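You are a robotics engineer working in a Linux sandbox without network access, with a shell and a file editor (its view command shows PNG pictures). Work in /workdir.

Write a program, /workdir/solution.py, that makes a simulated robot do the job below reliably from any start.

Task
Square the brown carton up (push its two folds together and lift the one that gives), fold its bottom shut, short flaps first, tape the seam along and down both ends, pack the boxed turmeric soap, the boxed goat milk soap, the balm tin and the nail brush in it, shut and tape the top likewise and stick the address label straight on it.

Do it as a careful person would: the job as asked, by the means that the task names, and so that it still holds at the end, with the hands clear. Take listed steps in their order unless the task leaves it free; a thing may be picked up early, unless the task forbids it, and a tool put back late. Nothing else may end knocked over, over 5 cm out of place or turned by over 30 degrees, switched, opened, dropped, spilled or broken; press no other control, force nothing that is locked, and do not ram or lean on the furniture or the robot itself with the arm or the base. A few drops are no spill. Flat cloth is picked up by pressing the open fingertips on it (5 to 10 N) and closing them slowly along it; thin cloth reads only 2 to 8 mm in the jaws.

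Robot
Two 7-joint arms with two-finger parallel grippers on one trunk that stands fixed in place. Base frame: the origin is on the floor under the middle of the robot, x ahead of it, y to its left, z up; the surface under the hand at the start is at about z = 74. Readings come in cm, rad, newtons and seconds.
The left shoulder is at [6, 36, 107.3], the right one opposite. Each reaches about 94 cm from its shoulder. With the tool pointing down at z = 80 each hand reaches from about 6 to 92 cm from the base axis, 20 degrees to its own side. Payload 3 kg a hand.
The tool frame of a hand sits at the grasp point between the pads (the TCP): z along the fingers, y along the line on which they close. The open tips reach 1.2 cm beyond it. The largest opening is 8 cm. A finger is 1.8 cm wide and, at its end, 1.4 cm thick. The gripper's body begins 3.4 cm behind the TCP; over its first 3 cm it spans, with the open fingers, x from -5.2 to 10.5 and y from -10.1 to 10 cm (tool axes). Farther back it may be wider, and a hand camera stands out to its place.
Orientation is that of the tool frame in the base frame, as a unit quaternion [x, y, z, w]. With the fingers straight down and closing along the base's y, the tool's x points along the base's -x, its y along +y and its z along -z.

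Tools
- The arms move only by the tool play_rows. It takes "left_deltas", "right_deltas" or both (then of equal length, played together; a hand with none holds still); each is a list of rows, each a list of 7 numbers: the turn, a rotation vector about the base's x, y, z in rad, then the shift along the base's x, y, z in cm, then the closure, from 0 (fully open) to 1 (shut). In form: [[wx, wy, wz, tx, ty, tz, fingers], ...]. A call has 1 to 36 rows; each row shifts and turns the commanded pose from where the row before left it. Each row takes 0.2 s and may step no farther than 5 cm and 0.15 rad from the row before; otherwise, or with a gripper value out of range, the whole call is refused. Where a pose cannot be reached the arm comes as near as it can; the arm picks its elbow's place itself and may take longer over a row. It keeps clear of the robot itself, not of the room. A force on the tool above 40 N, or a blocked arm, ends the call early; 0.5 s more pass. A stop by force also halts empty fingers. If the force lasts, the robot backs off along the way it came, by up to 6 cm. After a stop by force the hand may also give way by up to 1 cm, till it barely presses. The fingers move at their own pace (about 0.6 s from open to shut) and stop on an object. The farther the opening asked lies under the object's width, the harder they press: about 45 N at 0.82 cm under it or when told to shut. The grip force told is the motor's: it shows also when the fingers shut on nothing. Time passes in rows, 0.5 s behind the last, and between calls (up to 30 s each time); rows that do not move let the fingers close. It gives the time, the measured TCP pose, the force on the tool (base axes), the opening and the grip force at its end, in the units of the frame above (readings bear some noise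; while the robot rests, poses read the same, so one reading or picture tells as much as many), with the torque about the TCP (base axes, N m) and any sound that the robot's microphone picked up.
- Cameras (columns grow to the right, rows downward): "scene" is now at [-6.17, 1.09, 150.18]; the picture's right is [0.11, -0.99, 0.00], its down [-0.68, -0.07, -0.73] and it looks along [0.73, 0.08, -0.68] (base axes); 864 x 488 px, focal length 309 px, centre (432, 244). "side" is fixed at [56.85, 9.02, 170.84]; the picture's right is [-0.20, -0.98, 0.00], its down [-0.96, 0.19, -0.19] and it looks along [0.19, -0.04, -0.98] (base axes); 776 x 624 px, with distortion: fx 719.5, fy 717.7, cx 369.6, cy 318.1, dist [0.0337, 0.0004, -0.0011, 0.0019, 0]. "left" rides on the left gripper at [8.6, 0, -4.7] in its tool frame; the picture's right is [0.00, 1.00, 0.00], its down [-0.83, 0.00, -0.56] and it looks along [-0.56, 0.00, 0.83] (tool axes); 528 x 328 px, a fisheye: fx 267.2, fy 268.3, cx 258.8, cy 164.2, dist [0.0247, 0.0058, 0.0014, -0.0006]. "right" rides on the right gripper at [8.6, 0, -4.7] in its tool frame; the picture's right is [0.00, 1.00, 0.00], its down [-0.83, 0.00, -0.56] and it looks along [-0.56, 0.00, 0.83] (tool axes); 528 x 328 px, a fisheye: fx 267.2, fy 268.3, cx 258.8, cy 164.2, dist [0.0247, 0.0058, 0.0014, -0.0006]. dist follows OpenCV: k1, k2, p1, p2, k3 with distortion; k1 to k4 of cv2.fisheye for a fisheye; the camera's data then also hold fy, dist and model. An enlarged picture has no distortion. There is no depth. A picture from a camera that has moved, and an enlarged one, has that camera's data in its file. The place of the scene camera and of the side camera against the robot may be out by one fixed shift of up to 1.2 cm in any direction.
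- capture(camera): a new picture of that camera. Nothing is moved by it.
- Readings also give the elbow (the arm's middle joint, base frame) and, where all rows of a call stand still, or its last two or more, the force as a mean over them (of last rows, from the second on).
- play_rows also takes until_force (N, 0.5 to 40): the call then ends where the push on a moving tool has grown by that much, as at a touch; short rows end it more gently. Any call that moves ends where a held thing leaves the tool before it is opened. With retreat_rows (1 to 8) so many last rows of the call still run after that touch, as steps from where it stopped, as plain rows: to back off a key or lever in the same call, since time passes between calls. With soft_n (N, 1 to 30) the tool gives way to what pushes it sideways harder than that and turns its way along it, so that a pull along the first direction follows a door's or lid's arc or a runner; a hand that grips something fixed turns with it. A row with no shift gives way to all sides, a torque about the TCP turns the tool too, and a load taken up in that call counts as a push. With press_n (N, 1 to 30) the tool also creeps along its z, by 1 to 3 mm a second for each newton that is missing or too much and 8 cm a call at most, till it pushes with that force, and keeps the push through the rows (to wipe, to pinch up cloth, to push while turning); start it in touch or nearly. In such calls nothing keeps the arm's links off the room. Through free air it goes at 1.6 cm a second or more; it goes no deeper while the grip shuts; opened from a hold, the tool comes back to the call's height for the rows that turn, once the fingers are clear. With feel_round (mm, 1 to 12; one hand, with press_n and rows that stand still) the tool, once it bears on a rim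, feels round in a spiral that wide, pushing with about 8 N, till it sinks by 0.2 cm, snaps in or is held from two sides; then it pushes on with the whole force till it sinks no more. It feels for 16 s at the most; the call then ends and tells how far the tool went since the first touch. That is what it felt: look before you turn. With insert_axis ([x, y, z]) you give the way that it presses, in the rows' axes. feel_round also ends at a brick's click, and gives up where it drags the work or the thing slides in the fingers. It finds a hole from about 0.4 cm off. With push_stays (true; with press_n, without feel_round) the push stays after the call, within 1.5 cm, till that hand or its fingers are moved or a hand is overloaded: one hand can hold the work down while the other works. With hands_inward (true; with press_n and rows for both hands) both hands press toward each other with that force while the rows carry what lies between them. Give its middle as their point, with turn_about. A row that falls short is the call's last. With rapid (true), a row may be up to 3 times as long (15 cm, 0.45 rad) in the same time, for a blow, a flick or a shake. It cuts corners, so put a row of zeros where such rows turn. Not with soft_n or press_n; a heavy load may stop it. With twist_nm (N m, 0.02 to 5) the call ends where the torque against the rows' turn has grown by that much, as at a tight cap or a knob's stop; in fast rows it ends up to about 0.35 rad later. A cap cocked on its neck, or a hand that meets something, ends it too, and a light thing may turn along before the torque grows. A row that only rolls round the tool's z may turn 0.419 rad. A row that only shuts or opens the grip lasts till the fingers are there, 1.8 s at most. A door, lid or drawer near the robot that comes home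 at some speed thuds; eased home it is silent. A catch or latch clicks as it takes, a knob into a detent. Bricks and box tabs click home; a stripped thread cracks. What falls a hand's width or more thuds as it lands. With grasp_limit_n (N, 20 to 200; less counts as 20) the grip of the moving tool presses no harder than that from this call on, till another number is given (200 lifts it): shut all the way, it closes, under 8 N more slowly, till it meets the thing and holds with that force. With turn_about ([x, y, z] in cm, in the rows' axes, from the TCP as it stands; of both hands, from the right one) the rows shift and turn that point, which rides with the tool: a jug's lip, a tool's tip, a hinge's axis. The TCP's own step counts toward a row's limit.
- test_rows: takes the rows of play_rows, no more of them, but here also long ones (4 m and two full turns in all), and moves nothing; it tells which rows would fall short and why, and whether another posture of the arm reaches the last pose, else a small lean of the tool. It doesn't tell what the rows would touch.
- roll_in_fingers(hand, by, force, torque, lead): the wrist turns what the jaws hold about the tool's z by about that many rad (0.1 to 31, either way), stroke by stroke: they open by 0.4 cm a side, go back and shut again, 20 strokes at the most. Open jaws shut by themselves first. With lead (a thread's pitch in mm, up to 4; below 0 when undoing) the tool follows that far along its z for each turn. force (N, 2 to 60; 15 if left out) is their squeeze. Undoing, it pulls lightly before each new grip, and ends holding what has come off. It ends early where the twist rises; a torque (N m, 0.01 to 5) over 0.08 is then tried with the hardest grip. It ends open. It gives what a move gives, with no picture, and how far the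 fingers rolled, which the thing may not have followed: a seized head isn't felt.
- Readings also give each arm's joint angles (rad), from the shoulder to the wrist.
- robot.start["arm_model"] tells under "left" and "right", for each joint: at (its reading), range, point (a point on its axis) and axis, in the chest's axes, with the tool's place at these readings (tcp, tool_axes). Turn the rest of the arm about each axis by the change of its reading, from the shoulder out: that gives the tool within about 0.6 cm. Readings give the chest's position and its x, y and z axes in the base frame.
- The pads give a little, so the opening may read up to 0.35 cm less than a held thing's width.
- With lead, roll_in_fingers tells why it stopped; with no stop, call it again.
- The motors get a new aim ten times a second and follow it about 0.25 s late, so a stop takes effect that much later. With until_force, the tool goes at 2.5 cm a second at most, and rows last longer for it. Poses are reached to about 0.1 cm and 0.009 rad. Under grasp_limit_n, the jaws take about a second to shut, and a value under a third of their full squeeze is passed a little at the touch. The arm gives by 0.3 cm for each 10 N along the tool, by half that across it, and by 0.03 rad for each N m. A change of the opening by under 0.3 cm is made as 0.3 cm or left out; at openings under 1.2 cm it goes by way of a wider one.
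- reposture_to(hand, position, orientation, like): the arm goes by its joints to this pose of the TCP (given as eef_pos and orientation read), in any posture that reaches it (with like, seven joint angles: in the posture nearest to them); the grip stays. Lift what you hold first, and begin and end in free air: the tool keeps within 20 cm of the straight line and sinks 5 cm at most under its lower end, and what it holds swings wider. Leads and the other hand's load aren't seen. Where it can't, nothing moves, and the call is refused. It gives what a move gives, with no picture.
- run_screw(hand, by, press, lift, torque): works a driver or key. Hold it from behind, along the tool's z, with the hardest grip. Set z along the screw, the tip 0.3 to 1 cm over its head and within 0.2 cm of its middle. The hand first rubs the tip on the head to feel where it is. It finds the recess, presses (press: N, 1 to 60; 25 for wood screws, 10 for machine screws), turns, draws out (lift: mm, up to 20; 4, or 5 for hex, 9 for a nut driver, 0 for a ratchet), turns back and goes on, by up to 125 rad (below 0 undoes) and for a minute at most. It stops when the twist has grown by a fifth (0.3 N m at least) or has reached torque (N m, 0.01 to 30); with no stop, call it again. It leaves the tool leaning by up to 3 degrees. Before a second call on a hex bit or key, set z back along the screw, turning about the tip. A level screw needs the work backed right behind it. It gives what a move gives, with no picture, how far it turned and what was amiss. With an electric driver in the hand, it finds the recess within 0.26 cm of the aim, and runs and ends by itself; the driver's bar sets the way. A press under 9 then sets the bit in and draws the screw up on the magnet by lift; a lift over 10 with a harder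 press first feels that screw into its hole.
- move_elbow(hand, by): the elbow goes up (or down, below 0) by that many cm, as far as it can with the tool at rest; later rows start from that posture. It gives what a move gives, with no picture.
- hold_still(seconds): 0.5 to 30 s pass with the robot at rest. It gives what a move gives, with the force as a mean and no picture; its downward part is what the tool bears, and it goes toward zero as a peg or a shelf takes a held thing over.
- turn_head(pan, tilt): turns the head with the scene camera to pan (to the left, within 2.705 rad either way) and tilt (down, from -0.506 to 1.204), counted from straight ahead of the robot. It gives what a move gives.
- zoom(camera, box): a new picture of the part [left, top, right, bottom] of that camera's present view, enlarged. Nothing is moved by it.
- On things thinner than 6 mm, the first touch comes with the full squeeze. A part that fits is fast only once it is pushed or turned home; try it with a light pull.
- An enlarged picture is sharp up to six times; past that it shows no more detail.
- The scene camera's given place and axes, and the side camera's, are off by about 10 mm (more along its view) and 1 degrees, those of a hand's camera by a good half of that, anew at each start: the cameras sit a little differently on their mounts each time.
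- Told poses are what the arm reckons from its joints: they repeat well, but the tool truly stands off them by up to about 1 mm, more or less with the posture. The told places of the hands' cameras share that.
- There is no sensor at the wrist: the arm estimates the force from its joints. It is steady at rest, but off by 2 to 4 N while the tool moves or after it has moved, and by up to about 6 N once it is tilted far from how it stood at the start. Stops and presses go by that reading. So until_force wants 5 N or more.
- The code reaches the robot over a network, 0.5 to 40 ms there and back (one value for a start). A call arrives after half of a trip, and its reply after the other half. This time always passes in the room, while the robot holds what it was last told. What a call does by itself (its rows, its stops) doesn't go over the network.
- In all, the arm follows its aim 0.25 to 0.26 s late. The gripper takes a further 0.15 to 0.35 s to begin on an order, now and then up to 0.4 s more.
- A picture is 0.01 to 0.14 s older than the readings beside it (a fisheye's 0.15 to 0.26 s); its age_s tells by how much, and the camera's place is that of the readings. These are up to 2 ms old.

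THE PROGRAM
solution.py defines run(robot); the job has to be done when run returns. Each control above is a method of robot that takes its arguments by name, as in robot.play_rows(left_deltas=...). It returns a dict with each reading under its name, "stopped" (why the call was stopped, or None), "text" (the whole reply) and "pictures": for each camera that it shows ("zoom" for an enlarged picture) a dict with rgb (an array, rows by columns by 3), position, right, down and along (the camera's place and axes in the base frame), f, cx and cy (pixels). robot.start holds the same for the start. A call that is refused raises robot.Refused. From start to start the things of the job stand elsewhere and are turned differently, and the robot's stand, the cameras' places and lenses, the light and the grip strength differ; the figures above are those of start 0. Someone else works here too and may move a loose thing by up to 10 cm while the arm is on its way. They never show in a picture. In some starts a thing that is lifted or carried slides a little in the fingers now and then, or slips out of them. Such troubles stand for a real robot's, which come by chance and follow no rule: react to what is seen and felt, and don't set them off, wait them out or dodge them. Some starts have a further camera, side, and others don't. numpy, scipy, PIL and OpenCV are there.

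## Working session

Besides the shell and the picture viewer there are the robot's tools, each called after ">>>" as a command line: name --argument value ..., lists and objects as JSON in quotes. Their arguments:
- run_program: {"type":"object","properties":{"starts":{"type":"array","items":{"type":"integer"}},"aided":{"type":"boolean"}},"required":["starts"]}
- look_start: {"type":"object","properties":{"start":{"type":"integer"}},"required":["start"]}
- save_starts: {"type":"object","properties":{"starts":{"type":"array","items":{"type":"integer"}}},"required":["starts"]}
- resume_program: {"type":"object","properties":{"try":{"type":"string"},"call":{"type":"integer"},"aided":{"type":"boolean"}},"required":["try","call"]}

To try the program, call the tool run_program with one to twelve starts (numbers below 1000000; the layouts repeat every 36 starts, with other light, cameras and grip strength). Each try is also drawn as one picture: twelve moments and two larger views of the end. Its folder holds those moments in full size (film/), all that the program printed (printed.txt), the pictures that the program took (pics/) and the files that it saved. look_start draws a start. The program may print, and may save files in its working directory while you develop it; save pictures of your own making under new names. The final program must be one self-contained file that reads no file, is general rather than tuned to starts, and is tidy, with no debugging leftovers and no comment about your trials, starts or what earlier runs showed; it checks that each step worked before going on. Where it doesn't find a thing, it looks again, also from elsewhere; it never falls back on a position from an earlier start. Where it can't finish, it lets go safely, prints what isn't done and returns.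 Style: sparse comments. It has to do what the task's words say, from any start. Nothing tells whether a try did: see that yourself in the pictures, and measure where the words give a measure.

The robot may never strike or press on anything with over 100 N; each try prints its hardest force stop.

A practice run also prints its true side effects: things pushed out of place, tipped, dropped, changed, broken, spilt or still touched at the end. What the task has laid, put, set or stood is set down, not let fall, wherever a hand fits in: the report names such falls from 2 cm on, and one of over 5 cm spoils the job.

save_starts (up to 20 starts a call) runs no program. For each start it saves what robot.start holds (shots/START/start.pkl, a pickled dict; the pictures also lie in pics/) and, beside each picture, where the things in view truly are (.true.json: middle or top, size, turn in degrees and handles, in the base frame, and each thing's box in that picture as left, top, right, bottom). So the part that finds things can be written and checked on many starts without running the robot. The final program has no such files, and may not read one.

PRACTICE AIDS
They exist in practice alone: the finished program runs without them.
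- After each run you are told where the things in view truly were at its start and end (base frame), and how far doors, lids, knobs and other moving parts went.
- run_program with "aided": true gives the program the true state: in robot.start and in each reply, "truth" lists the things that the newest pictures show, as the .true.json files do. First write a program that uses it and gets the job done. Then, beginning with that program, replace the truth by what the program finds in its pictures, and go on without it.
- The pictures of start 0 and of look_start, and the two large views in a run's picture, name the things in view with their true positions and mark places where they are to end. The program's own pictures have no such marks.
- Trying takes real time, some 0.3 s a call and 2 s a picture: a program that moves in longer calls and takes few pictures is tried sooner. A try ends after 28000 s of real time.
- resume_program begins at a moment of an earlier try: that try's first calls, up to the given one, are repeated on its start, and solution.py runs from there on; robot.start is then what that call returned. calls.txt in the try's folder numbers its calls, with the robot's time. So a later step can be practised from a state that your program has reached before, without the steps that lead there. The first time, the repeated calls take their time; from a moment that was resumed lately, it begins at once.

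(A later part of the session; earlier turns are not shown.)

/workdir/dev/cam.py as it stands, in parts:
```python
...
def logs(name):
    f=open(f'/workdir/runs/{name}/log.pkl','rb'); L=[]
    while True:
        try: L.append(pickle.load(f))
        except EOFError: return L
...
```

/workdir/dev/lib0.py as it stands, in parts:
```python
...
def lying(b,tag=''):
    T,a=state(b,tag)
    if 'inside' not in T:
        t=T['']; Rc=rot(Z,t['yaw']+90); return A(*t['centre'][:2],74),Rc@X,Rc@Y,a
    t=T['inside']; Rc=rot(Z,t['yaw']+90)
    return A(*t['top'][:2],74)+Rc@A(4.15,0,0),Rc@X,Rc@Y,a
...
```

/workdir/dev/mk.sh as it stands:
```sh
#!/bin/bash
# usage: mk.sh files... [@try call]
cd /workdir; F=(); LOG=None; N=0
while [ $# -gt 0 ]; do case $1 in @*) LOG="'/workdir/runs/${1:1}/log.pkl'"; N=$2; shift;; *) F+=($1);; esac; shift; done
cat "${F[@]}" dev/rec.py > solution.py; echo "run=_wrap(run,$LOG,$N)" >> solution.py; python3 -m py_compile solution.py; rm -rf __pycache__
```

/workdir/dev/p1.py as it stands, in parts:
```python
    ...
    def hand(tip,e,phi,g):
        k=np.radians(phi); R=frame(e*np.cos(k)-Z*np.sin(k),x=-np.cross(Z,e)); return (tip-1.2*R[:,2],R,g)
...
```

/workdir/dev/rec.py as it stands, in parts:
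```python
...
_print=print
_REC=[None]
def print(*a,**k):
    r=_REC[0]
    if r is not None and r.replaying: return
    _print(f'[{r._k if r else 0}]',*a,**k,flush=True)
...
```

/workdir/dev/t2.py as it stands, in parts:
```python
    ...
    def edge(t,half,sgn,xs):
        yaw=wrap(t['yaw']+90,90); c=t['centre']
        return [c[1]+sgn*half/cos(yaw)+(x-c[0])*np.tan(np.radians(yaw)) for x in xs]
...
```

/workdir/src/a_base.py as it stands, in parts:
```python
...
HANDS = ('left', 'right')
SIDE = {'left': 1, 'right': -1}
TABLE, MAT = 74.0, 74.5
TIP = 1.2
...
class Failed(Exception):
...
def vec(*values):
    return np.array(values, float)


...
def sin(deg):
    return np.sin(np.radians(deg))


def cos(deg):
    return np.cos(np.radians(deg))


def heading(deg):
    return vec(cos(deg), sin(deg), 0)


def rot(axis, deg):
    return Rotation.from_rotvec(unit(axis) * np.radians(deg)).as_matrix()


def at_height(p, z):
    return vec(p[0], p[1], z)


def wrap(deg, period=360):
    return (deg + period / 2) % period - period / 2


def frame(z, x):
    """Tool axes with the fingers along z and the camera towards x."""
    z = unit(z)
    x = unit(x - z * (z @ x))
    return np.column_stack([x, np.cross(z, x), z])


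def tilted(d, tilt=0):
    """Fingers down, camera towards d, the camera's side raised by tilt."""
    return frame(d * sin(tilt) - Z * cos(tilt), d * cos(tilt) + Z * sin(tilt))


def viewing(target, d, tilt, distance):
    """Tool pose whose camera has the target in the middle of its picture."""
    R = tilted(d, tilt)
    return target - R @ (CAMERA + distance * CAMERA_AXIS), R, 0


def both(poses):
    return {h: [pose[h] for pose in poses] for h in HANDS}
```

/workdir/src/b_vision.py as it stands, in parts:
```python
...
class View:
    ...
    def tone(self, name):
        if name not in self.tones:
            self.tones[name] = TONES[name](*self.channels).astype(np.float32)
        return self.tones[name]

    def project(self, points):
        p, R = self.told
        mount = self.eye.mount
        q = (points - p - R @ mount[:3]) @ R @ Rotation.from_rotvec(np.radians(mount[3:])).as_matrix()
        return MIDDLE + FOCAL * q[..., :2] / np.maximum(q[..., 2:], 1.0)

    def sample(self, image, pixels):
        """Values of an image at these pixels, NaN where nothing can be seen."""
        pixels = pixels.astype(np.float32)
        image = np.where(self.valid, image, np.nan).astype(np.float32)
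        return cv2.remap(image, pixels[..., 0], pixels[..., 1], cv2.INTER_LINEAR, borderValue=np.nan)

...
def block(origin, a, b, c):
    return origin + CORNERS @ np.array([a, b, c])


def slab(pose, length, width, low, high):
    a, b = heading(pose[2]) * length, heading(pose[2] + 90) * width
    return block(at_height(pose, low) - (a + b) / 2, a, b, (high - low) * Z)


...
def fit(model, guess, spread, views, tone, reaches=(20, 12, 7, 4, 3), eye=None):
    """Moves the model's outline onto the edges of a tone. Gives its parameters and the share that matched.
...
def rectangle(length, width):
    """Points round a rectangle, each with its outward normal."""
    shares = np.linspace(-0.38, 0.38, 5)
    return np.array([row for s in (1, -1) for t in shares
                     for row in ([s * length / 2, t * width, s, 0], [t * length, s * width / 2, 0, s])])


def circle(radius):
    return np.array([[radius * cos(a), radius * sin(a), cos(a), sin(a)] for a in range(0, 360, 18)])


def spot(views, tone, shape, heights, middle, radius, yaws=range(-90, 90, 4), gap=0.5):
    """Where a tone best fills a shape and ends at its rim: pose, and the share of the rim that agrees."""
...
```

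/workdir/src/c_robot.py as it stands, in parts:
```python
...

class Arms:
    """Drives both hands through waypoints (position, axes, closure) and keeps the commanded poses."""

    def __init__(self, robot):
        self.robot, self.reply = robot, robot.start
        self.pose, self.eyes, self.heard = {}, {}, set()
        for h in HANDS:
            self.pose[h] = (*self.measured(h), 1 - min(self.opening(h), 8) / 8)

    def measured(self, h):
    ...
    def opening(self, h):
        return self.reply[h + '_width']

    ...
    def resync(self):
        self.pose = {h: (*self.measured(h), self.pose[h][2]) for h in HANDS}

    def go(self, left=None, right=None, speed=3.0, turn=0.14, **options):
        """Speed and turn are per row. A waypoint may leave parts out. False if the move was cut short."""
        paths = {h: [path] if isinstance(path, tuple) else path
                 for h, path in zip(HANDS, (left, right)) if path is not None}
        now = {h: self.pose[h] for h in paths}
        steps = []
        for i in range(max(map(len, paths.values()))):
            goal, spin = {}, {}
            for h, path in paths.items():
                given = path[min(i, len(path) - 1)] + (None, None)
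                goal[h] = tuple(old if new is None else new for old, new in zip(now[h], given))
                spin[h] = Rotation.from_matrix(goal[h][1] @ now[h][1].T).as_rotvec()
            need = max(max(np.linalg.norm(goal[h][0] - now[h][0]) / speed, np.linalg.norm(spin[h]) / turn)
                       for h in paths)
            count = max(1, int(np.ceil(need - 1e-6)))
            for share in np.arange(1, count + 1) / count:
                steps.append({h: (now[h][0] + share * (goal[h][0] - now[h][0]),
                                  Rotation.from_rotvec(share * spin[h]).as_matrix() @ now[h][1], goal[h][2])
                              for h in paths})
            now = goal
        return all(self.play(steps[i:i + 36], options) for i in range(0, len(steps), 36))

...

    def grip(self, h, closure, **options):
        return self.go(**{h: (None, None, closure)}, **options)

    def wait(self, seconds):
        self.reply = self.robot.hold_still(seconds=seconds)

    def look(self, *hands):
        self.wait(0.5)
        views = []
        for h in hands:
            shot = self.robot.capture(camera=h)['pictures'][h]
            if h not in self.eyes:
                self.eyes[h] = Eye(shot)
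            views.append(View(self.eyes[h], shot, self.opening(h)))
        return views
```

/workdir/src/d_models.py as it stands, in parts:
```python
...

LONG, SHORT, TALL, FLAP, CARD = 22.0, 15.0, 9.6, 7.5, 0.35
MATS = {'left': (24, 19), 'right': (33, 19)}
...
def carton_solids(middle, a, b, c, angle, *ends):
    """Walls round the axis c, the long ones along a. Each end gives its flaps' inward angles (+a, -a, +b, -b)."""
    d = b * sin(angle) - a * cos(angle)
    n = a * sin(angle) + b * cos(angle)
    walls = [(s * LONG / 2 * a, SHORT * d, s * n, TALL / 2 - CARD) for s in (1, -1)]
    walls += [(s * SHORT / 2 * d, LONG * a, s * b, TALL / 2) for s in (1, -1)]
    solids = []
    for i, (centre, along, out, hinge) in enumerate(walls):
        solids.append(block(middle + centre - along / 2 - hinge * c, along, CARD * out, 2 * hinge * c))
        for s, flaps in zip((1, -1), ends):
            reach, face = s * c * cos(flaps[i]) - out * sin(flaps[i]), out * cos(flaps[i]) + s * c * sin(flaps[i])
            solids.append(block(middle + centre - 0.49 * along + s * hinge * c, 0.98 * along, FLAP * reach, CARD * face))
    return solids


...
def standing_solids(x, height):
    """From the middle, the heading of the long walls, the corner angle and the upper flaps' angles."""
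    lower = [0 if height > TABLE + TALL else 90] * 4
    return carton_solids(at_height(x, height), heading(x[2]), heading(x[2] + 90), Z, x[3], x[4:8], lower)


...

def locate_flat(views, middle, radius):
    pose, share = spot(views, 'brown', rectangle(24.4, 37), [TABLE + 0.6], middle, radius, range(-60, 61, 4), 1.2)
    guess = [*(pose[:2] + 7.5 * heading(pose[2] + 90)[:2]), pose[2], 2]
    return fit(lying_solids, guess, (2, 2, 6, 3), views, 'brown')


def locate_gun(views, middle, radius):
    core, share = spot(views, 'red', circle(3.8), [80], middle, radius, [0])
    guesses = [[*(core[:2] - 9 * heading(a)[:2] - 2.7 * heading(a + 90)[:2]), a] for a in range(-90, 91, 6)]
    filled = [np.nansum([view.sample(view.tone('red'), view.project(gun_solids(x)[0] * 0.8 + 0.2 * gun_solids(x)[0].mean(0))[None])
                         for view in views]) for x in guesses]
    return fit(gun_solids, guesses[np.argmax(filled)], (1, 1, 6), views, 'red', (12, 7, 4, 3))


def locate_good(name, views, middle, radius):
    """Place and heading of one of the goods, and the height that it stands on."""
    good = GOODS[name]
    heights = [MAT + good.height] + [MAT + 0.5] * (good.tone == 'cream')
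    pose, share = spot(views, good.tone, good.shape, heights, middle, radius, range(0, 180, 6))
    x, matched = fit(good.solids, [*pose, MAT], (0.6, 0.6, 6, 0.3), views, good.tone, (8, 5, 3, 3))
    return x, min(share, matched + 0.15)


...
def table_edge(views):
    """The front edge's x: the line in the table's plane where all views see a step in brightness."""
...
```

```bash
cd /workdir; for f in $(grep -l "\] 0.5 th" runs/*/printed.txt | tail -8); do echo $f; grep -E "\] (0.5|0.8|1.1|1.4|1.7|top|held|rel|90|133|out) th" $f | head -9 | sed -E 's/^\[[0-9]+\] //; s/ (kB|kT|fB|fT|lB|lT|rB|rT)-?[0-9]+//g; s/\| in.*Fl/Fl/' | cut -c1-80 | head -$([ -z "$once" ] && echo 9 || echo 2); once=1; done; sed -n 1,200p runs/056_start26/printed.txt | grep -E " th " | sed -E 's/\| in.*\| c/c/' | cut -c1-170 | head -28
```

```text
runs/023_start26/printed.txt
0.5 th 2.0 Fl [-1.3 11.1 -0.8] Fr [-1.6 -5.7 -0.5]
0.8 th 7.3 Fl [-2.  18.2 -0.8] Fr [ -0.9 -11.5   0.5]
top th 51.3 Fl [-0.5  4.9 -2.1] Fr [-1.6 -2.6  1.6]
held th 51.9 Fl [-0.4  4.7 -2. ] Fr [-1.5 -2.4  1.7]
rel th 20.1 Fl [-0.1  2.4 -1. ] Fr [-2.2  1.1 -0.2]
90 th 20.1 Fl [-0.5  0.7 -0.3] Fr [-3.2  3.3  2.5]
133 th 20.1 Fl [-0.5  0.7 -0.3] Fr [-3.3  3.1  2.5]
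held th 20.1 Fl [-0.5  0.8 -0.3] Fr [-3.2  3.   2.5]
90 th 20.1 Fl [-0.5  0.8 -0.3] Fr [-3.3  3.2  2.3]
runs/029_start26/printed.txt
0.5 th 76.3 Fl [ 0.4  2.  -1.9] Fr [-2.1  1.5 -1.1]
[1]  th 87.4 kB90 kT0 fB90 fT1 lB93 rB90 c [67.0, 3.8, 86.4] 163.0 90 Fl [-1.2  1.5 -0.1] Fr [-2.4  2.2  0.3]
[2]  th 87.4 kB90 kT0 fB90 fT1 lB93 rB90 c [67.0, 3.8, 86.4] 163.0 90 Fl [-1.2  1.5 -0.1] Fr [-2.4  2.2  0.3]
[7]  th 87.4 kB90 kT0 fB90 fT1 lB93 rB90 c [67.9, 3.7, 92.2] 164.0 91 Fl [0.9 7.8 0.2] Fr [-5.5 -3.1  1.5]
[9]  th 87.4 kB90 kT0 fB90 fT1 lB93 lT-0 rB90 c [67.8, 3.7, 86.6] -64.0 91 Fl [ 0.3 10.1  1.6] Fr [-6.1 -4.2  1.6]
[12] set th 87.4 kB90 kT0 fB90 fT1 lB92 lT0 rB90 c [67.9, 3.6, 85.4] -108.0 93 Fl [-3.7  0.1  3.4] Fr [-2.7  2.9  0.7]
[16]  th 87.5 kB90 kT0 fB90 fT1 lB92 lT0 rB90 c [68.6, 3.5, 87.1] -19.0 91 Fl [-1.7 10.7 -0.9] Fr [-4.  -5.7  2.6]
[18]  th 87.5 kB90 kT0 fB90 fT1 lB91 rB90 c [68.2, 3.4, 80.1] -18.0 89 Fl [-4.6  9.6  2.7] Fr [-3.5 -3.9  0.7]
[21] set th 87.5 kB90 kT0 fB90 fT1 lB91 rB90 c [68.4, 3.4, 79.0] -18.0 90 Fl [-3.7  0.2  2.6] Fr [-2.6  4.1  2.6]
[24] up th 87.5 kB90 kT0 fB90 fT1 lT0 rT0 c [68.4, 3.4, 79.0] -18.0 90 Fl [-1.9  0.8  1.3] Fr [-1.9  3.5  1.1]
[27]  th 87.5 kB90 kT0 fB90 fT1 lT0 rT0 c [68.4, 3.4, 79.0] -18.0 90 Fl [-1.9  0.8  1.3] Fr [-1.9  3.5  1.1]
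[28]  th 87.5 kB90 kT0 fB90 fT1 lT0 rT0 c [68.4, 3.4, 79.0] -18.0 90 Fl [-1.9  0.8  1.3] Fr [-1.9  3.5  1.1]
[32] in th 87.5 kT0 fB90 fT1 lB91 lT0 rB90 rT0 c [68.4, 3.4, 79.0] -18.0 90 Fl [-1.6  0.  -0.5] Fr [-0.3  0.5  0.1]
[34] out th 87.5 kT0 fB90 fT1 lB91 lT-20 rB90 rT-18 c [68.5, 3.4, 79.0] -18.0 90 Fl [ 4.4 -0.2  1. ] Fr [-6.4  2.   1.1]
[37] rest th 87.5 kT0 fT1 lB91 lT-8 rB90 rT-7 c [68.4, 3.4, 79.0] -18.0 90 Fl [-2.   0.6 -2. ] Fr [ 1.3  0.3 -0.4]
[38]  th 87.5 kT0 fT1 lB91 lT-8 rB90 rT-7 c [68.4, 3.4, 79.0] -18.0 90 Fl [-2.   0.6 -2. ] Fr [ 1.3  0.3 -0.4]
[42] in th 87.5 kB90 kT0 fB90 fT1 lT-8 rB90 rT-7 c [68.4, 3.4, 79.0] -18.0 90 Fl [-0.8  1.   0.6] Fr [-0.7  1.4 -0.2]
[45] 100 th 87.5 kB90 kT-99 fB90 fT-97 lB91 lT-8 rB90 rT-7 c [68.4, 3.4, 79.0] -18.0 90 Fl [-1.4 -3.   5. ] Fr [-2.   5.   5.4]
[47] flared th 87.5 kB90 kT-57 fB90 fT-56 lT-8 rT-7 c [68.4, 3.4, 79.0] -18.0 90 Fl [-1.7  1.1 -1.6] Fr [-1.2  1.5  0.9]
[48]  th 87.5 kB90 kT-57 fB90 fT-56 lT-8 rT-7 c [68.4, 3.4, 79.0] -18.0 90 Fl [-1.7  1.1 -1.6] Fr [-1.2  1.5  0.9]
[63]  th 87.5 kB90 kT-57 fT-55 lB91 lT-8 rT-7 c [68.2, 2.6, 79.0] -18.0 90 Fl [-2.7  0.5 -1.4] Fr [-1.5  2.2 -0.3]
[76]  th 87.5 kB90 kT-56 fT-55 lB91 lT-8 rT-7 c [68.1, 2.3, 79.0] -18.0 90 Fl [ 0.5  1.6 -1.3] Fr [1.2 0.4 0.9]
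[89]  th 87.5 kT-56 fB90 fT-56 lB91 lT-8 rT-7 c [68.1, 2.3, 79.0] -18.0 90 Fl [ 0.1  0.3 -2.3] Fr [0.8 2.4 0.3]
[102]  th 87.5 kB90 kT-56 fB90 fT-56 lB91 lT-8 rT-7 c [68.1, 2.3, 79.0] -18.0 90 Fl [-0.8  1.1 -1. ] Fr [-0.7  1.9 -0.9]
[104]  th 87.5 kB90 kT-56 lT-8 rT-7 c [68.1, 2.3, 79.0] -18.0 90 Fl [ 0.1 -1.1 -0.8] Fr [0.  1.3 0.4]
[112] dragged th 87.5 kB90 kT-56 fB90 fT-55 lB91 lT36 rB90 rT37 c [68.0, 2.5, 79.0] -16.0 90 Fl [-0.6  2.4  0. ] Fr [-0.1  0.4 -0.4]
[113]  th 87.5 kB90 kT-56 fB90 fT-55 lB91 lT36 rB90 rT37 c [68.0, 2.5, 79.0] -16.0 90 Fl [-0.6  2.4  0. ] Fr [-0.1  0.4 -0.4]
[116] (2.6, 0) th 87.5 kT-56 fB90 fT-55 lB91 lT84 rB90 rT91 c [68.0, 2.5, 79.0] -16.0 90 Fl [1.8 0.6 8.2] Fr [-1.7  2.2  7.5]
[118] (1.6, -3.8) th 87.5 kB90 kT-56 fB90 lB91 lT162 rB90 rT164 c [68.0, 2.5, 79.0] -16.0 90 Fl [ 3.4 -1.   4.9] Fr [-3.7  1.3  3.8]
```

```bash
cd /workdir; python3 - <<'EOF'
import sys; sys.path.insert(0,'dev'); import cam, numpy as np, glob, os
np.set_printoptions(precision=2,suppress=True,linewidth=170)
from scipy.spatial.transform import Rotation as Ro
L=cam.logs('023_start26')
for i,(n,kw,r) in enumerate(L[1:22],1):
    if n=='play_rows':
        o=[]
        for h in ('left','right'):
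            R=Ro.from_quat(r[h+'_orientation']).as_matrix(); o+=[np.array(r[h+'_eef_pos'])+R@[-.9,0,1.2],np.array(r[h+'_force']),np.sum(kw.get(h+'_deltas',[[0]*7]),0)[[0,4,5]]]
        print(i,*o)
    elif n=='capture': print(i,[t['now'] for t in r['truth'] if 'right wall' in t['name']],[t['centre'] for t in r['truth'] if t['name']=='brown carton'])
EOF
sed -n 1,47p dev/e_sq.py | cut -c1-200 | grep -n -A14 "def poses" | head -30
```

```text
1 [69.51  3.08 82.85] [-1.2  0.7  0.6] [  0.   -40.23 -21.12] [ 65.42 -14.53  83.21] [-2.6  0.9  1.4] [  0.   -10.02 -15.25]
2 [69.48  3.08 75.56] [-0.5  1.6  1.5] [ 0.   0.  -7.3] [ 65.5  -14.57  75.95] [0.1 1.  0.6] [ 0.   0.  -7.3]
3 [69.53  3.14 74.95] [-7.9  5.4 18.3] [ 0.   0.  -1.6] [ 65.4  -14.61  75.31] [-9.3 -1.7 20.3] [ 0.   0.  -1.6]
4 [62.78  5.87 74.95] [ 5.5 -0.6 15.9] [0.   2.96 0.  ] [ 62.73 -12.3   75.29] [ 5.9 -5.3 17.7] [0.   2.45 0.  ]
5 [62.27  6.1  77.86] [-1.1 -0.1 -1. ] [0.  0.  3.9] [ 62.24 -12.19  78.16] [-1.   0.4  0.4] [0.  0.  3.9]
6 [] [[62.3, 1.9, 74.2]]
7 [62.35 13.89 74.35] [-0.8  1.8 -0.1] [-0.14  7.96 -3.66] [ 62.27 -25.15  74.5 ] [0.3 1.4 0. ] [ -0.14 -12.82  -3.54]
8 [62.36 13.52 74.36] [-0.9  1.6  0.7] [ 0.  -0.4  0. ] [ 62.29 -24.71  74.83] [-0.2  1.5  0.4] [ 0.28  0.07 -0.03]
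9 [62.41 12.82 74.37] [-0.8 11.2  0.1] [ 0. -1.  0.] [ 62.31 -24.07  74.75] [-0.7 -8.6  0.1] [0. 1. 0.]
10 [62.39 12.79 74.37] [-1.3 11.1 -0.8] [ 0.  -0.1  0. ] [ 62.33 -24.01  76.19] [-1.6 -5.7 -0.5] [0.  0.1 1.5]
11 [] [[62.2, 1.9, 74.6]]
12 [62.48 12.69 74.35] [-2.  18.2 -0.8] [ 0.  -0.3  0. ] [ 62.39 -24.04  76.31] [ -0.9 -11.5   0.5] [0.  0.3 0. ]
13 [] [[62.3, 1.8, 74.2]]
14 [62.38 12.87 74.36] [-0.6  6.1 -1.5] [0.  0.7 0. ] [ 62.29 -23.89  76.63] [-1.  -1.6  0.1] [ 0.   -0.35  0.47]
15 [62.38 12.89 74.29] [-0.5  4.9 -2.1] [0 0 0] [ 62.34 -18.46  86.46] [-1.6 -2.6  1.6] [0.   5.32 9.73]
16 [] [[62.2, 1.7, 74.3]]
18 [] [[62.2, 1.7, 74.3]]
19 [62.37 12.71 74.31] [-1.6  3.  -1.4] [0 0 0] [ 62.31 -25.36  79.24] [-0.5  1.9  0.3] [ 0.   -7.03 -7.18]
20 [62.33 16.87 96.4 ] [-0.1  2.4 -1. ] [ 0.   4.1 22. ] [ 50.05 -19.01  96.82] [-2.2  1.1 -0.2] [ 0.    6.42 17.6 ]
21 [] [[62.2, 1.7, 74.2]]
```

```bash
cd /workdir; python3 - <<'EOF'
s=open('src/c_robot.py').read()
s=s.replace('''class Arms:
''','''def attitude(h, R):
    """A hand's lean from the vertical and the heading of its camera, unwrapped to the wrist's range (rad)."""
    axis = np.cross(-Z, R[:, 2])
    lean = axis / np.sinc(np.arccos(np.clip(-R[2, 2], -1, 1)) / np.pi)
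    x = Rotation.from_rotvec(-lean).apply(R[:, 0])
    return np.r_[lean, np.radians(wrap(SIDE[h] * np.degrees(np.arctan2(x[1], x[0])) - 130) + 130)]


def axes(h, attitude):
    return Rotation.from_rotvec(attitude[:3]).as_matrix() @ tilted(heading(SIDE[h] * np.degrees(attitude[3])))


class Arms:
''')
i,j=s.index("            goal, spin = {}, {}"),s.index("            now = goal")
s=s[:i]+'''            goal, begin, change = {}, {}, {}
            for h, path in paths.items():
                given = path[min(i, len(path) - 1)] + (None, None)
                goal[h] = tuple(old if new is None else new for old, new in zip(now[h], given))
                begin[h] = attitude(h, now[h][1])
                change[h] = attitude(h, goal[h][1]) - begin[h]
            need = max(max(np.linalg.norm(goal[h][0] - now[h][0]) / speed,
                           (np.linalg.norm(change[h][:3]) + abs(change[h][3])) / turn) for h in paths)
            count = max(1, int(np.ceil(need - 1e-6)))
            for share in np.arange(1, count + 1) / count:
                steps.append({h: (now[h][0] + share * (goal[h][0] - now[h][0]),
                                  axes(h, begin[h] + share * change[h]), goal[h][2]) for h in paths})
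'''+s[j:]
s=s.replace("turn=0.14,","turn=0.148,")
s=s.replace('''    def grip(self''','''    def rise(self, z, *hands):
        low = {h: (at_height(self.pose[h][0], z),) for h in hands or HANDS if self.pose[h][0][2] < z - 0.5}
        if low:
            self.go(**low)

    def reposture(self, h, p, R, like):
        self.reply = self.robot.reposture_to(hand=h, position=p.tolist(), like=like,
                                             orientation=Rotation.from_matrix(R).as_quat().tolist())
        self.resync()

    def grip(self''')
s=s.replace("        self.wait(0.5)\n","        self.wait(0.5)\n")
open('src/c_robot.py','w').write(s)

s=open('src/d_models.py').read()
s=s.replace("LONG, SHORT, TALL, FLAP, CARD = 22.0, 15.0, 9.6, 7.5, 0.35","LONG, SHORT, TALL, FLAP, CARD = 22.0, 15.0, 9.6, 7.6, 0.35\nBOTTOM_UP, UPRIGHT = TABLE + TALL / 2 + FLAP, TABLE + TALL / 2 + 0.2")
s=s.replace("""            solids.append(block(middle + centre - 0.49 * along + s * hinge * c, 0.98 * along, FLAP * reach, CARD * face))
""","""            root = middle + centre - 0.49 * along + s * hinge * c + CARD / 2 * (out - face)
            solids.append(block(root, 0.98 * along, FLAP * reach, CARD * face))
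""")
s=s.replace("[0 if height > TABLE + TALL else 90]","[0 if height == BOTTOM_UP else 90]")
i,j=s.index("def locate_flat"),s.index("def locate_gun")
s=s[:i]+'''def best_fit(model, guesses, spread, views, tone, reaches=(20, 12, 7, 4, 3)):
    """The first guess that leads to a good fit, or else the best of them."""
    best = None, -1
    for guess in guesses:
        best = max(best, fit(model, guess, spread, views, tone, reaches), key=lambda result: result[1])
        if best[1] > 0.8:
            break
    return best


def locate_lying(views, middle, angles):
    """The carton on its side, opened by about one of these angles."""
    def guesses():
        for angle in angles:
            yield [*middle, angle]
        for angle in angles:
            over = SHORT * cos(angle)
            pose, _ = spot(views, 'brown', rectangle(24.4, LONG + over), [TABLE + 0.6 + 0.7 * SHORT * sin(angle)],
                           middle, 20, range(-60, 61, 4), 1.2)
            yield [*(pose[:2] + over / 2 * heading(pose[2] + 90)[:2]), pose[2], angle]
    return best_fit(lying_solids, guesses(), (2, 2, 6, 12), views, 'brown')


def locate_standing(views, guess, height):
    def guesses():
        yield guess
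        for change in (-20, 20):
            yield guess + change * vec(0, 0, 0, 0, 1, 1, 1, 1)
        pose, _ = spot(views, 'brown', rectangle(LONG + 1, SHORT + 1), [TABLE + 0.5, height + 4], guess, 14, gap=1.2)
        yield np.r_[pose, guess[3:]]
    return best_fit(lambda x: standing_solids(x, height), guesses(), (2, 2, 6, 2, 20, 20, 20, 20), views, 'brown')


'''+s[j:]
i,j=s.index("def locate_gun"),s.index("def locate_good")
s=s[:i]+'''def locate_gun(views, middle, radius):
    core, _ = spot(views, 'red', circle(3.8), [80], middle, radius, [0])
    guesses = [[*(core - 9 * heading(a) - 2.7 * heading(a + 90))[:2], a] for a in range(-90, 91, 5)]
    bars = np.array([at_height(x, 78.8) + np.linspace(-9, 2, 12)[:, None] * heading(x[2]) for x in guesses])
    filled = np.nansum([view.sample(view.tone('red'), view.project(bars)) for view in views], (0, 2))
    return fit(gun_solids, guesses[np.argmax(filled)], (1, 1, 6), views, 'red', (12, 7, 4, 3))


'''+s[j:]
s=s.replace("min(share, matched + 0.15)","min(share, matched + 0.3)")
s+='''

class Carton:
    """The standing carton: u points along it, away from the robot, and v to the left."""

    def __init__(self, x, height):
        self.x, self.height = np.array(x, float), height
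        self.middle, self.u, self.v = at_height(x, height), heading(x[2]), heading(x[2] + 90)
        self.short_flaps, self.long_flaps = self.x[4:6], self.x[6:8]

    def top(self, along=0, across=0, up=0):
        return self.middle + along * self.u + across * self.v + (TALL / 2 + 0.2 + up) * Z


def clearance(pose, obstacles):
    """Least gap between a hand and upright blocks (pose, length, width, top)."""
    p, R, closure = pose
    out = 4 * (1 - closure) + 1.4
    points = [(x, s * y, z) for s in (1, -1) for x in (-0.9, 0.9) for y, z in ((out, TIP), (out + 1, -2))]
    points += [(x, y, z) for x in (-3.1, 3.1) for y in np.linspace(-10.2, 10.2, 11) for z in (-3.7, -10)]
    points += [(x, y, -4.5) for x in (-5.2, 8, 10.5) for y in (-2.2, 0, 2.2)]
    points = p + np.array(points) @ R.T
    gaps = []
    for x, length, width, top in obstacles:
        local = (points - at_height(x, top)) @ rot(Z, x[2])
        gaps.append(np.max([np.abs(local[:, 0]) - length / 2, np.abs(local[:, 1]) - width / 2, local[:, 2]], 0).min())
    return min(gaps)
'''
open('src/d_models.py','w').write(s)
EOF
cat > src/e_job.py <<'EOF'


# ---------------------------------------------------------------- the job

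SEEN = 0.6
PARKED = {h: (vec(54, 36 * SIDE[h], 104), tilted(-X), 0) for h in HANDS}
LEVEL_POSTURE = [0.78, 0.6, 0.06, 2.48, -2.31, 1.66, 0.4]


class Job:
    def __init__(self, robot):
        self.arms = Arms(robot)
        self.mats, self.goods = {}, {}
        self.edge = self.lying = self.box = self.feeder = None

    # ---- looking

    def search(self, what, stations, locate):
        """Looks from one station after the other till the thing is made out."""
        for station in stations:
            self.arms.go(**station)
            found, share = locate(self.arms.look(*station))
            if share > SEEN:
                return found
        raise Failed(f'the {what} cannot be seen')

    def search_with(self, h, what, middle, yaw, locate):
        stations = [{h: viewing(middle + shift * X, heading(SIDE[h] * (yaw + turn)), tilt, distance)}
                    for shift, turn, tilt, distance in ((0, 0, 22, 27), (-3, -35, 10, 36), (3, 20, 15, 38))]
        return self.search(what, stations, lambda views: locate(views, middle, 20))

    def find_lying(self, *angles):
        middle = at_height(self.lying, TABLE + 1) - 6 * Y + 8 * sin(angles[0]) * (Y + Z)
        stations = [{h: viewing(middle + 8 * SIDE[h] * Y, heading(yaw * SIDE[h]), 10, distance)[:2] + (1,) for h in HANDS}
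                    for yaw, distance in ((110, 34), (85, 38), (135, 38))]
        self.lying = self.search('carton', stations, lambda views: locate_lying(views, self.lying[:3], angles))
        return at_height(self.lying, TABLE), heading(self.lying[2]), heading(self.lying[2] + 90), self.lying[3]

    def find_box(self, short=None, long=None, hands=HANDS):
        """Renews the standing carton's place; the flaps are expected at these angles, or as they were."""
        box = self.box
        guess = np.r_[box.x[:4], box.short_flaps if short is None else [short] * 2, box.long_flaps if long is None else [long] * 2]
        middle = at_height(box.middle, max(box.height, UPRIGHT + 3))
        stations = [{h: viewing(middle, rot(Z, turn * SIDE[h]) @ box.v * SIDE[h], 0, distance)[:2] + (1,) for h in hands}
                    for turn, distance in ((0, 31), (20, 36), (-20, 36))]
        self.box = Carton(self.search('carton', stations, lambda views: locate_standing(views, guess, box.height)), box.height)
        return self.box

    def survey(self):
        """Measures how each hand camera sits, from views of the mat on its side, and finds the table's edge."""
        arms, views = self.arms, {h: [] for h in HANDS}
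        for h, size in MATS.items():
            def locate(seen):
                views[h] += seen
                return spot(seen, 'green', rectangle(*size), [MAT], vec(70, 32 * SIDE[h]), 18, gap=1.2)
            stations = [{h: (vec(x, y * SIDE[h], z), tilted(-X, 10), 0)} for x, y, z in ((56, 30, 106), (62, 24, 110), (52, 38, 110))]
            self.mats[h] = self.search('mat', stations, locate)
        for yaw, tilt, distance, forward, outward in ((265, 5, 33, 0, 0), (180, 25, 26, 0, -13), (95, 5, 33, 0, -2),
                                                      (95, 20, 25, -11, 0), (30, 25, 30, 0, 0), (150, 20, 24, 0, 0)):
            arms.go(**{h: viewing(at_height(self.mats[h], MAT) + vec(forward, outward * SIDE[h], 0),
                                  heading(yaw * SIDE[h]), tilt, distance) for h in HANDS}, speed=4)
            for h, view in zip(HANDS, arms.look(*HANDS)):
                views[h].append(view)
        for h, size in MATS.items():
            self.mats[h], share = fit(lambda x: [slab(x, *size, TABLE, MAT)], self.mats[h], (2, 2, 8), views[h], 'green',
                                      (20, 14, 9, 5, 3, 3), arms.eyes[h])
            if share < 0.5:
                raise Failed('the views of the mat do not agree')
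        self.edge = table_edge(views['left'] + views['right'])
        self.lying = vec(self.edge + 16, (self.mats['left'][1] + self.mats['right'][1]) / 2 + 5, 0)

    # ---- squaring up

    def slide_to_edge(self):
        """Drags the flat carton between the mats, its near flaps beyond the table's edge."""
        arms, mat = self.arms, self.mats['left']
        x, slope = self.edge + 9.1, np.tan(np.radians(wrap(mat[2], 90)))
        goal = vec(x, mat[1] - 12 * np.hypot(1, slope) + (x - mat[0]) * slope - 4 * abs(slope) - 14, 0)

        def tips(pose, up):
            a, p = heading(pose[2] + 90), at_height(pose, TABLE + up)
            return {'left': (p + 5 * a + 2 * Z, tilted(a), 1), 'right': (p - 15 * a + 2.45 * Z, tilted(-a), 1)}

        for _ in range(5):
            self.find_lying(2)
            pose = self.lying
            if (np.abs(pose[:3] - goal) < (0.8, 0.8, 3)).all() or pose[3] > 12:
                return
            arms.go(**tips(pose, 8))
            seen, share = fit(lying_solids, pose, (2, 2, 6, 1), arms.look(*HANDS), 'brown')
            if share > 0.5 and np.linalg.norm(seen[:2] - pose[:2]) < 1.5:
                arms.go(**tips(pose, 0.7), speed=1.5)
                arms.go(**tips(pose, -0.9), speed=0.4)
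                arms.go(**tips(goal, -0.9), speed=0.7, turn=0.04)
                self.lying = goal
            arms.rise(TABLE + 8)
        raise Failed('the flat carton does not slide to the edge')

    def open_folds(self):
        """Pushes the two folds together and lifts the right one, which gives."""
        arms = self.arms
        for squeeze in (1.0, 1.3, 1.6, 1.6):
            self.slide_to_edge()
            middle, c, a = at_height(self.lying, TABLE), heading(self.lying[2]), heading(self.lying[2] + 90)

            def left(push, up=0):
                R = rot(c, -8) @ tilted(a)
                return middle + (11 - push) * a + (0.28 + up) * Z - R @ vec(-0.9, 0, TIP), R, 0.4

            def right(push, up=0, lean=8):
                R = rot(c, lean) @ tilted(-a)
                return middle - (26 - push) * a + (0.82 + up) * Z - R @ vec(-0.9, 0, TIP), R, 0.4

            def arc(angle, push=0):
                return right(SHORT * (1 - cos(angle)) + push, SHORT * sin(angle) - 0.12)

            if self.lying[3] < 12:
                arms.go([left(-0.9, 3), left(-0.9, 0.5), left(-0.9)], [right(-1, up, -8) for up in (3, 0.3, -0.2)], speed=2)
                arms.go(left(-0.6), right(-0.6), speed=1)
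                arms.go([left(0.4), left(0.5), left(squeeze)], [right(0.4), right(0.5, 1.5), right(squeeze, 1.5)], speed=0.3)
                arms.go(left(0.1), arc(8, 0.4), speed=0.5)
                arms.go(right=[arc(angle) for angle in range(12, 53, 4)], speed=1.1)
                arms.wait(6)
                arms.go(right=[arc(angle) for angle in range(48, 19, -4)] + [arc(18, -2)], speed=1.1)
                arms.go(left(-0.7, 2), right(-2.3, 8), speed=1.5)
                arms.rise(TABLE + 18)
            if self.find_lying(22, 35, 10, 2)[3] > 12:
                return
        raise Failed('the carton does not open')

    def square(self):
        """Bends the walls past the right angle, by a near flap, till they rest square."""
        arms, peak = self.arms, 134
        arms.reposture('right', vec(self.edge - 7, self.lying[1] - 16, TABLE + 20), frame(X, heading(-90) * cos(60) + Z * sin(60)), LEVEL_POSTURE)
        for _ in range(6):
            middle, c, a = at_height(self.lying, TABLE), heading(self.lying[2]), heading(self.lying[2] + 90)
            angle = self.lying[3]
            if abs(angle - 90) < 1.8:
                return

            def pinch(angle, back=0, aside=0, closure=1):
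                wall, out = Z * sin(angle) - a * cos(angle), a * sin(angle) + Z * cos(angle)
                p = middle + (aside - LONG / 2) * a + CARD * Z + 4 * wall - CARD / 2 * out - (11.2 + back) * c
                return p, frame(c, wall), closure

            p, R, _ = pinch(angle, 5)
            arms.go(PARKED['left'], [(at_height(p, max(p[2], TABLE + 10)), R, 0.65), (p,)])
            arms.go(right=pinch(angle, closure=0.65), speed=1)
            arms.grip('right', 1)
            held = arms.opening('right') > 0.08
            if held:
                if angle > 70:
                    peak = min(peak + 1.4 * (90 - angle), 150) if angle < 90 else 90 - 40 - 1.4 * (angle - 90)
                arms.go(right=[pinch(x) for x in np.linspace(angle, peak, int(abs(peak - angle) / 6) + 2)], turn=0.12)
                arms.wait(12)
                arms.go(right=[pinch(x) for x in np.linspace(peak, 90, 8)] + [pinch(90, 0, -3 * (angle < 70))], speed=1, turn=0.1)
                self.lying = self.lying - np.r_[3 * (angle < 70) * a[:2], 0, 0]
            p, R, _ = arms.pose['right']
            arms.go(right=[(p, R, 0.6)] * 4 + [(p - 5 * c,)])
            self.view_end(90 if held else angle)
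        raise Failed('the carton does not stay square')

    def view_end(self, angle):
        middle = at_height(self.lying, TABLE + 7)
        stations = [{'left': viewing(middle, heading(yaw), tilt, distance)[:2] + (1,)}
                    for yaw, tilt, distance in ((100, 0, 36), (125, 0, 38), (70, 5, 38))]
        self.lying = self.search('carton', stations, lambda views: locate_lying(views, self.lying[:3], (angle, angle - 15, angle + 12)))

    def stand_up(self):
        """Takes the uppermost near flap and sets the sleeve on its far end."""
        arms = self.arms
        goal, final = vec(self.edge + 12.4, -4, BOTTOM_UP - 0.1), rot(Z, -108) @ rot(Y, 90)
        for _ in range(3):
            middle, c, a = at_height(self.lying, TABLE), heading(self.lying[2]), heading(self.lying[2] + 90)
            shear = -SHORT * cos(self.lying[3]) * a
            p, R, centre = middle + shear - 11 * c + 15.5 * Z, frame(c, -a), middle + shear / 2 + 7.85 * Z
            arms.go(PARKED['left'], (p - 4.5 * c, R, 0.5))
            arms.go(right=(p,), speed=1.2)
            arms.grip('right', 1)

            def carry(place, share):
                turned = rot(Z, (-108 - self.lying[2]) * share ** 2) @ rot(a, 90 * share)
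                return place + turned @ (p - centre), turned @ R

            if arms.opening('right') > 0.08:
                arms.go(right=carry(centre + 3 * Z, 0), speed=1)
            if arms.opening('right') > 0.08:
                break
            arms.go(right=[(None, None, 0.4)] * 4 + [(arms.pose['right'][0] - 5 * c,)])
            self.view_end(90)
        else:
            raise Failed('the carton cannot be lifted')
        path = [carry(centre + (goal - centre) * s + (3 + 5 * np.sin(np.pi * s)) * Z, s) for s in np.linspace(0, 1, 13)[1:]]
        arms.go(right=path, speed=2, turn=0.14)
        arms.go(right=[carry(goal + up * Z, 1) for up in (1.2, 0.1)], speed=0.7)
        arms.go(right=[(None, None, 0.5)] * 4)
        arms.rise(BOTTOM_UP + 19)
        self.box = Carton([*goal[:2], -18, 180 - self.lying[3], 0, 0, 0, 0], BOTTOM_UP)
        self.find_box()

    # ---- flaps

    def over_short_flaps(self, inward, up):
        """Each hand's outer fingertip at a short flap, from its hinge: the left hand's near, the right hand's far."""
        box, poses = self.box, {}
        for h, lean in (('left', 18), ('right', 0)):
            n = SIDE[h] * box.u
            turned = rot(np.cross(Z, n), -lean)
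            tip = box.top(0, 0, up - 0.55) + (inward - 11.2) * n
            poses[h] = tip + turned @ (TIP * Z - 4 * n), turned @ tilted(SIDE[h] * box.v), 0
        return poses

    def outside_long_flaps(self, angle, reach, slope=38, gap=1.35):
        """Both hands' fingertips beside the long flaps when these are folded in by an angle."""
        box, poses = self.box, {}
        for h in HANDS:
            out = SIDE[h] * box.v
            R = frame(-out * cos(slope) - Z * sin(slope), out * sin(slope) - Z * cos(slope))
            tip = box.top(-2, 0, reach * cos(angle) + gap * sin(angle) - 0.2) + (7.67 - reach * sin(angle) + gap * cos(angle)) * out
            poses[h] = tip - 0.3 * R[:, 2], R, 0.4
        return poses

    def fold_short_flaps(self):
        """Draws each flap inward by its edge, then creases both deeply."""
        arms = self.arms
        for _ in range(4):
            box = self.box
            standing = [(s, angle) for s, angle in zip((1, -1), box.short_flaps) if angle < 22]
            if not standing:
                break
            for s, angle in standing:
                def on_edge(angle, reach=7.25):
                    return box.top(s * (11.2 - 7.5 * sin(angle)), 0, reach * cos(angle) - 0.55 + TIP), tilted(-box.v), 1
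                arms.go((box.top(-8, 22, 16),), [(at_height(on_edge(angle)[0], box.height + 17), *on_edge(angle)[1:]), on_edge(angle, 9)])
                arms.go(right=[on_edge(x) for x in (*np.linspace(angle, 30, 7), 40, 50, 60, 68)], speed=0.6)
                arms.wait(1)
                arms.rise(box.height + 17)
            self.find_box(short=38)
        else:
            raise Failed('the short flaps do not fold')
        arms.go(**self.over_short_flaps(1.6, 10))
        arms.go(**self.over_short_flaps(1.6, 7.5))
        path = ((1.7, 5.4), (2.7, 4.4), (2.8, 2), (2.6, 0), (2.2, -2), (1.6, -3.8))
        arms.go(**both([self.over_short_flaps(*point) for point in path]), speed=0.6)
        arms.wait(4)
        arms.go(**both([self.over_short_flaps(2.2, -1), self.over_short_flaps(2.2, 10)]), speed=1.5)
        self.find_box(short=85)

    def fold_long_flaps(self):
        arms, beside = self.arms, self.outside_long_flaps
        for _ in range(3):
            if min(self.box.long_flaps) < -15:
                arms.go(**both([beside(0, 12, 80, 9.5), beside(0, 2.5, 80, 9.5)]), speed=2.5)
                arms.go(**both([beside(0, 2.8, 80, 6), beside(0, 4.5, 70, 3.4), beside(0, 5.5, 50, 1.9), beside(0, 5.5)]), speed=0.6)
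            else:
                arms.go(**both([beside(0, 11, gap=10), beside(0, 5.5, gap=2.5)]))
            path = ((15, 5.5), (30, 5.2), (50, 4.5), (70, 4), (80, 3.6), (94, 3.6))
            arms.go(**both([beside(*point) for point in path]), speed=0.5)
            arms.wait(4)
            arms.go(**both([beside(60, 4.5), beside(30, 5, gap=3), beside(20, 7, gap=8)]), speed=1.5)
            if min(self.find_box(long=50).long_flaps) > 35:
                return
        raise Failed('the long flaps do not fold')

    def spread_flaps(self):
        """Bends the upper flaps outward, to make room for a hand."""
        arms, box = self.arms, self.box
        arms.go(**both([self.over_short_flaps(3, 11), self.over_short_flaps(2.6, 6.2)]), speed=2.5)
        arms.go(**both([self.over_short_flaps(1.4, 6.2), self.over_short_flaps(-1.6, 5)]), speed=0.6)
        arms.wait(2)
        arms.go(**both([self.over_short_flaps(1.4, 6.2), self.over_short_flaps(2.6, 12)]), speed=1.5)

        def inside(angle, reach, gap):
            poses = self.outside_long_flaps(-angle, reach, 85, -gap)
            return {h: (p + 2 * box.u - 0.2 * R[:, 2], R, 0.6) for h, (p, R, _) in poses.items()}

        for _ in range(3):
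            arms.go(**both([inside(0, 12, 2.2), inside(0, 6.3, 2.2)]), speed=2)
            path = [inside(angle, 6, 1.1) for angle in (5, 20, 40, 60)] + [inside(angle, 5.6, 1) for angle in (80, 100)]
            arms.go(**both(path), speed=0.7)
            arms.wait(4)
            arms.go(**both([inside(70, 5.6, 1.5), inside(45, 6, 2), inside(20, 14, 2)]), speed=1.2)
            box = self.find_box(short=-8, long=-55)
            if max(box.long_flaps) < -40:
                return
        raise Failed('the long flaps do not stay open')

    def turn_over(self):
        """Clasps the carton between both hands and rolls it onto its bottom in two quarter turns."""
        arms, box = self.arms, self.box

        def clasp(middle, pitch, half, slope=9):
            down = box.u * sin(pitch) - Z * cos(pitch)
            poses = {}
            for h in HANDS:
                out = SIDE[h] * box.v
                R = frame(down * sin(slope) - out * cos(slope), -out * sin(slope) - down * cos(slope))
                poses[h] = middle + half * out - R @ vec(0.9, 0, TIP), R, 0.55
            return poses

        corners = np.array([(along, up) for along in (-11.35, 11.35) for up in (7.4, -10)])
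        middle = at_height(box.middle, TABLE + 10)
        arms.go(**clasp(middle + 12 * Z, 20, 15))
        for pitch, begin, goal in ((48, 0, vec(self.edge + 10, -3, 0)), (62, 90, vec(self.edge + 13, -4, 0))):
            arms.go(**clasp(middle, pitch, 9.2))
            arms.go(**clasp(middle, pitch, 7.45), speed=0.3)
            path = []
            for share in np.linspace(0, 1, 10):
                lowest = (corners @ vec(-sin(begin + 90 * share), cos(begin + 90 * share))).min()
                place = at_height(middle + (goal - middle) * share, TABLE - lowest + 1.5)
                path.append(clasp(place, pitch - 90 * share, 7.45))
            arms.go(**both(path), speed=1.2, turn=0.1)
            middle = place - 1.5 * Z
            arms.go(**both([clasp(middle, pitch - 90, half) for half in (7.45, 9.2)]), speed=0.4)
        arms.go(**both([clasp(middle + 5 * Z, -20, 12), clasp(middle + 20 * Z, 0, 18, 40)]))
        self.box = Carton([*(middle - 2.4 * 0 * box.u)[:2], box.x[2], 180 - box.x[3], 0, 0, 0, 0], UPRIGHT)
        self.find_box()
EOF
cat > dev/e.py <<'EOF'
def run(robot):
    job=Job(robot)
    for step in (job.survey,job.open_folds,job.square,job.stand_up,job.fold_short_flaps,job.fold_long_flaps):
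        step(); print(step.__name__,job.arms.reply['t'],np.round(job.lying if job.box is None else job.box.x,1))
EOF
cat > dev/b.sh <<'EOF'
#!/bin/bash
cd /workdir; dev/mk.sh src/*.py "$@"
EOF
chmod +x dev/b.sh; dev/b.sh dev/e.py
```

```text
(no output)
```

```bash
cd /workdir; sed -i 's/Carton(\[\*(middle - 2.4 \* 0 \* box.u)\[:2\]/Carton([*middle[:2]/' src/e_job.py
cat > dev/dbg.py <<'EOF'
import sys as _sys
np.set_printoptions(precision=2, suppress=True, linewidth=220)
_D=open('dbg.txt','w'); _T={}
def dbg(*a):
    r=_REC[0]; _print(f'[{r._k if r else 0}]',*a,file=_D,flush=True)
def _where():
    f=_sys._getframe(2); o=[]
    while f and len(o)<1:
        if 'self' in f.f_locals and isinstance(f.f_locals['self'],Job) and f.f_code.co_name not in ('search','search_with','<lambda>'): o.append(f'{f.f_code.co_name}:{f.f_lineno}')
        f=f.f_back
    return ' '.join(o)
def _carton():
    T={k[13:]:t for k,t in _T.items() if 'carton' in k}; s=''
    P={k:np.array(T[k]['centre']) for k in ('','back wall','left wall','right wall') if k in T}
    for a,b in (('left wall','right wall'),('','back wall')):
        if a in P and b in P: s+=f'mid {(P[a]+P[b])/2} '; break
    if '' in T: s+=f"front {T['']['centre']} yaw {T['']['yaw']} tilt {T[''].get('tilt')} "
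    elif 'inside' in T: s+=f"in {T['inside']['top']} yaw {T['inside']['yaw']} "
    w=[T[k]['now'] if k!='back wall' else 180-T[k]['now'] for k in ('left wall','right wall','back wall') if k in T]
    return s+(f'th {w[0]:.1f} ' if w else '')+' '.join(f"{k[0] if k[:2]!='ba' else 'k'}{k.split()[1][0].upper()}{t['now']:.0f}" for k,t in sorted(T.items()) if 'flap' in k)
def _true(key):
    if key=='carton': return _carton()
    return ' '.join(f"{t.get('centre')} yaw {t.get('yaw')} tilt {t.get('tilt')} {t.get('handles','')}" for k,t in _T.items() if key in k)
def _hook():
    look,play=Arms.look,Arms.play
    def look2(self,*h):
        n=len(_SEEN); v=look(self,*h); _T.clear()
        for r in _SEEN[n:]: _T.update({t['name']:t for t in r})
        return v
    def play2(self,steps,options):
        ok=play(self,steps,options); r=self.reply
        ex=[l for l in r['text'].split('\n') if not l.startswith(('t:','left_','right_','chest','head','left joints allow','right joints allow','stops so'))]
        dbg('  go',_where(),f"t{r['t']}",*[f"{h[0]} {np.array(r[h+'_eef_pos'])} F{np.round(r[h+'_force']).astype(int)} w{r[h+'_width']}" for h in HANDS if h in steps[0]],*(['>>']+ex if ex else []))
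        return ok
    Arms.look,Arms.play=look2,play2
    for name,key in (('locate_lying','carton'),('locate_standing','carton'),('locate_gun','tape gun'),('locate_label','address'),('locate_good',None)):
        def mk(f,name,key):
            def g(*a,**k):
                x,q=f(*a,**k); dbg('SEE',_where(),name[7:],x,'%.2f'%q,'| TRUE',_true(key or a[0])); return x,q
            return g
        globals()[name]=mk(globals()[name],name,key)
_SEEN=[]
_hook()
EOF
python3 - <<'EOF'
s=open('/workdir/dev/rec.py').read()
s=s.replace("            s._k+=1\n","            s._k+=1\n            if name=='capture' and '_SEEN' in globals(): _SEEN.append(r.get('truth') or [])\n")
open('/workdir/dev/rec.py','w').write(s)
EOF
cat > dev/b.sh <<'EOF'
#!/bin/bash
cd /workdir; dev/mk.sh src/*.py dev/dbg.py "$@"
EOF
cat > dev/e.py <<'EOF'
def run(robot):
    job=Job(robot)
    for step in (job.survey,job.open_folds,job.square,job.stand_up,job.fold_short_flaps,job.fold_long_flaps):
        try: step()
        except Failed as e: print(step.__name__,e); return
        dbg('DONE',step.__name__,job.arms.reply['t'])
EOF
dev/b.sh dev/e.py
```

```text
(no output)
```

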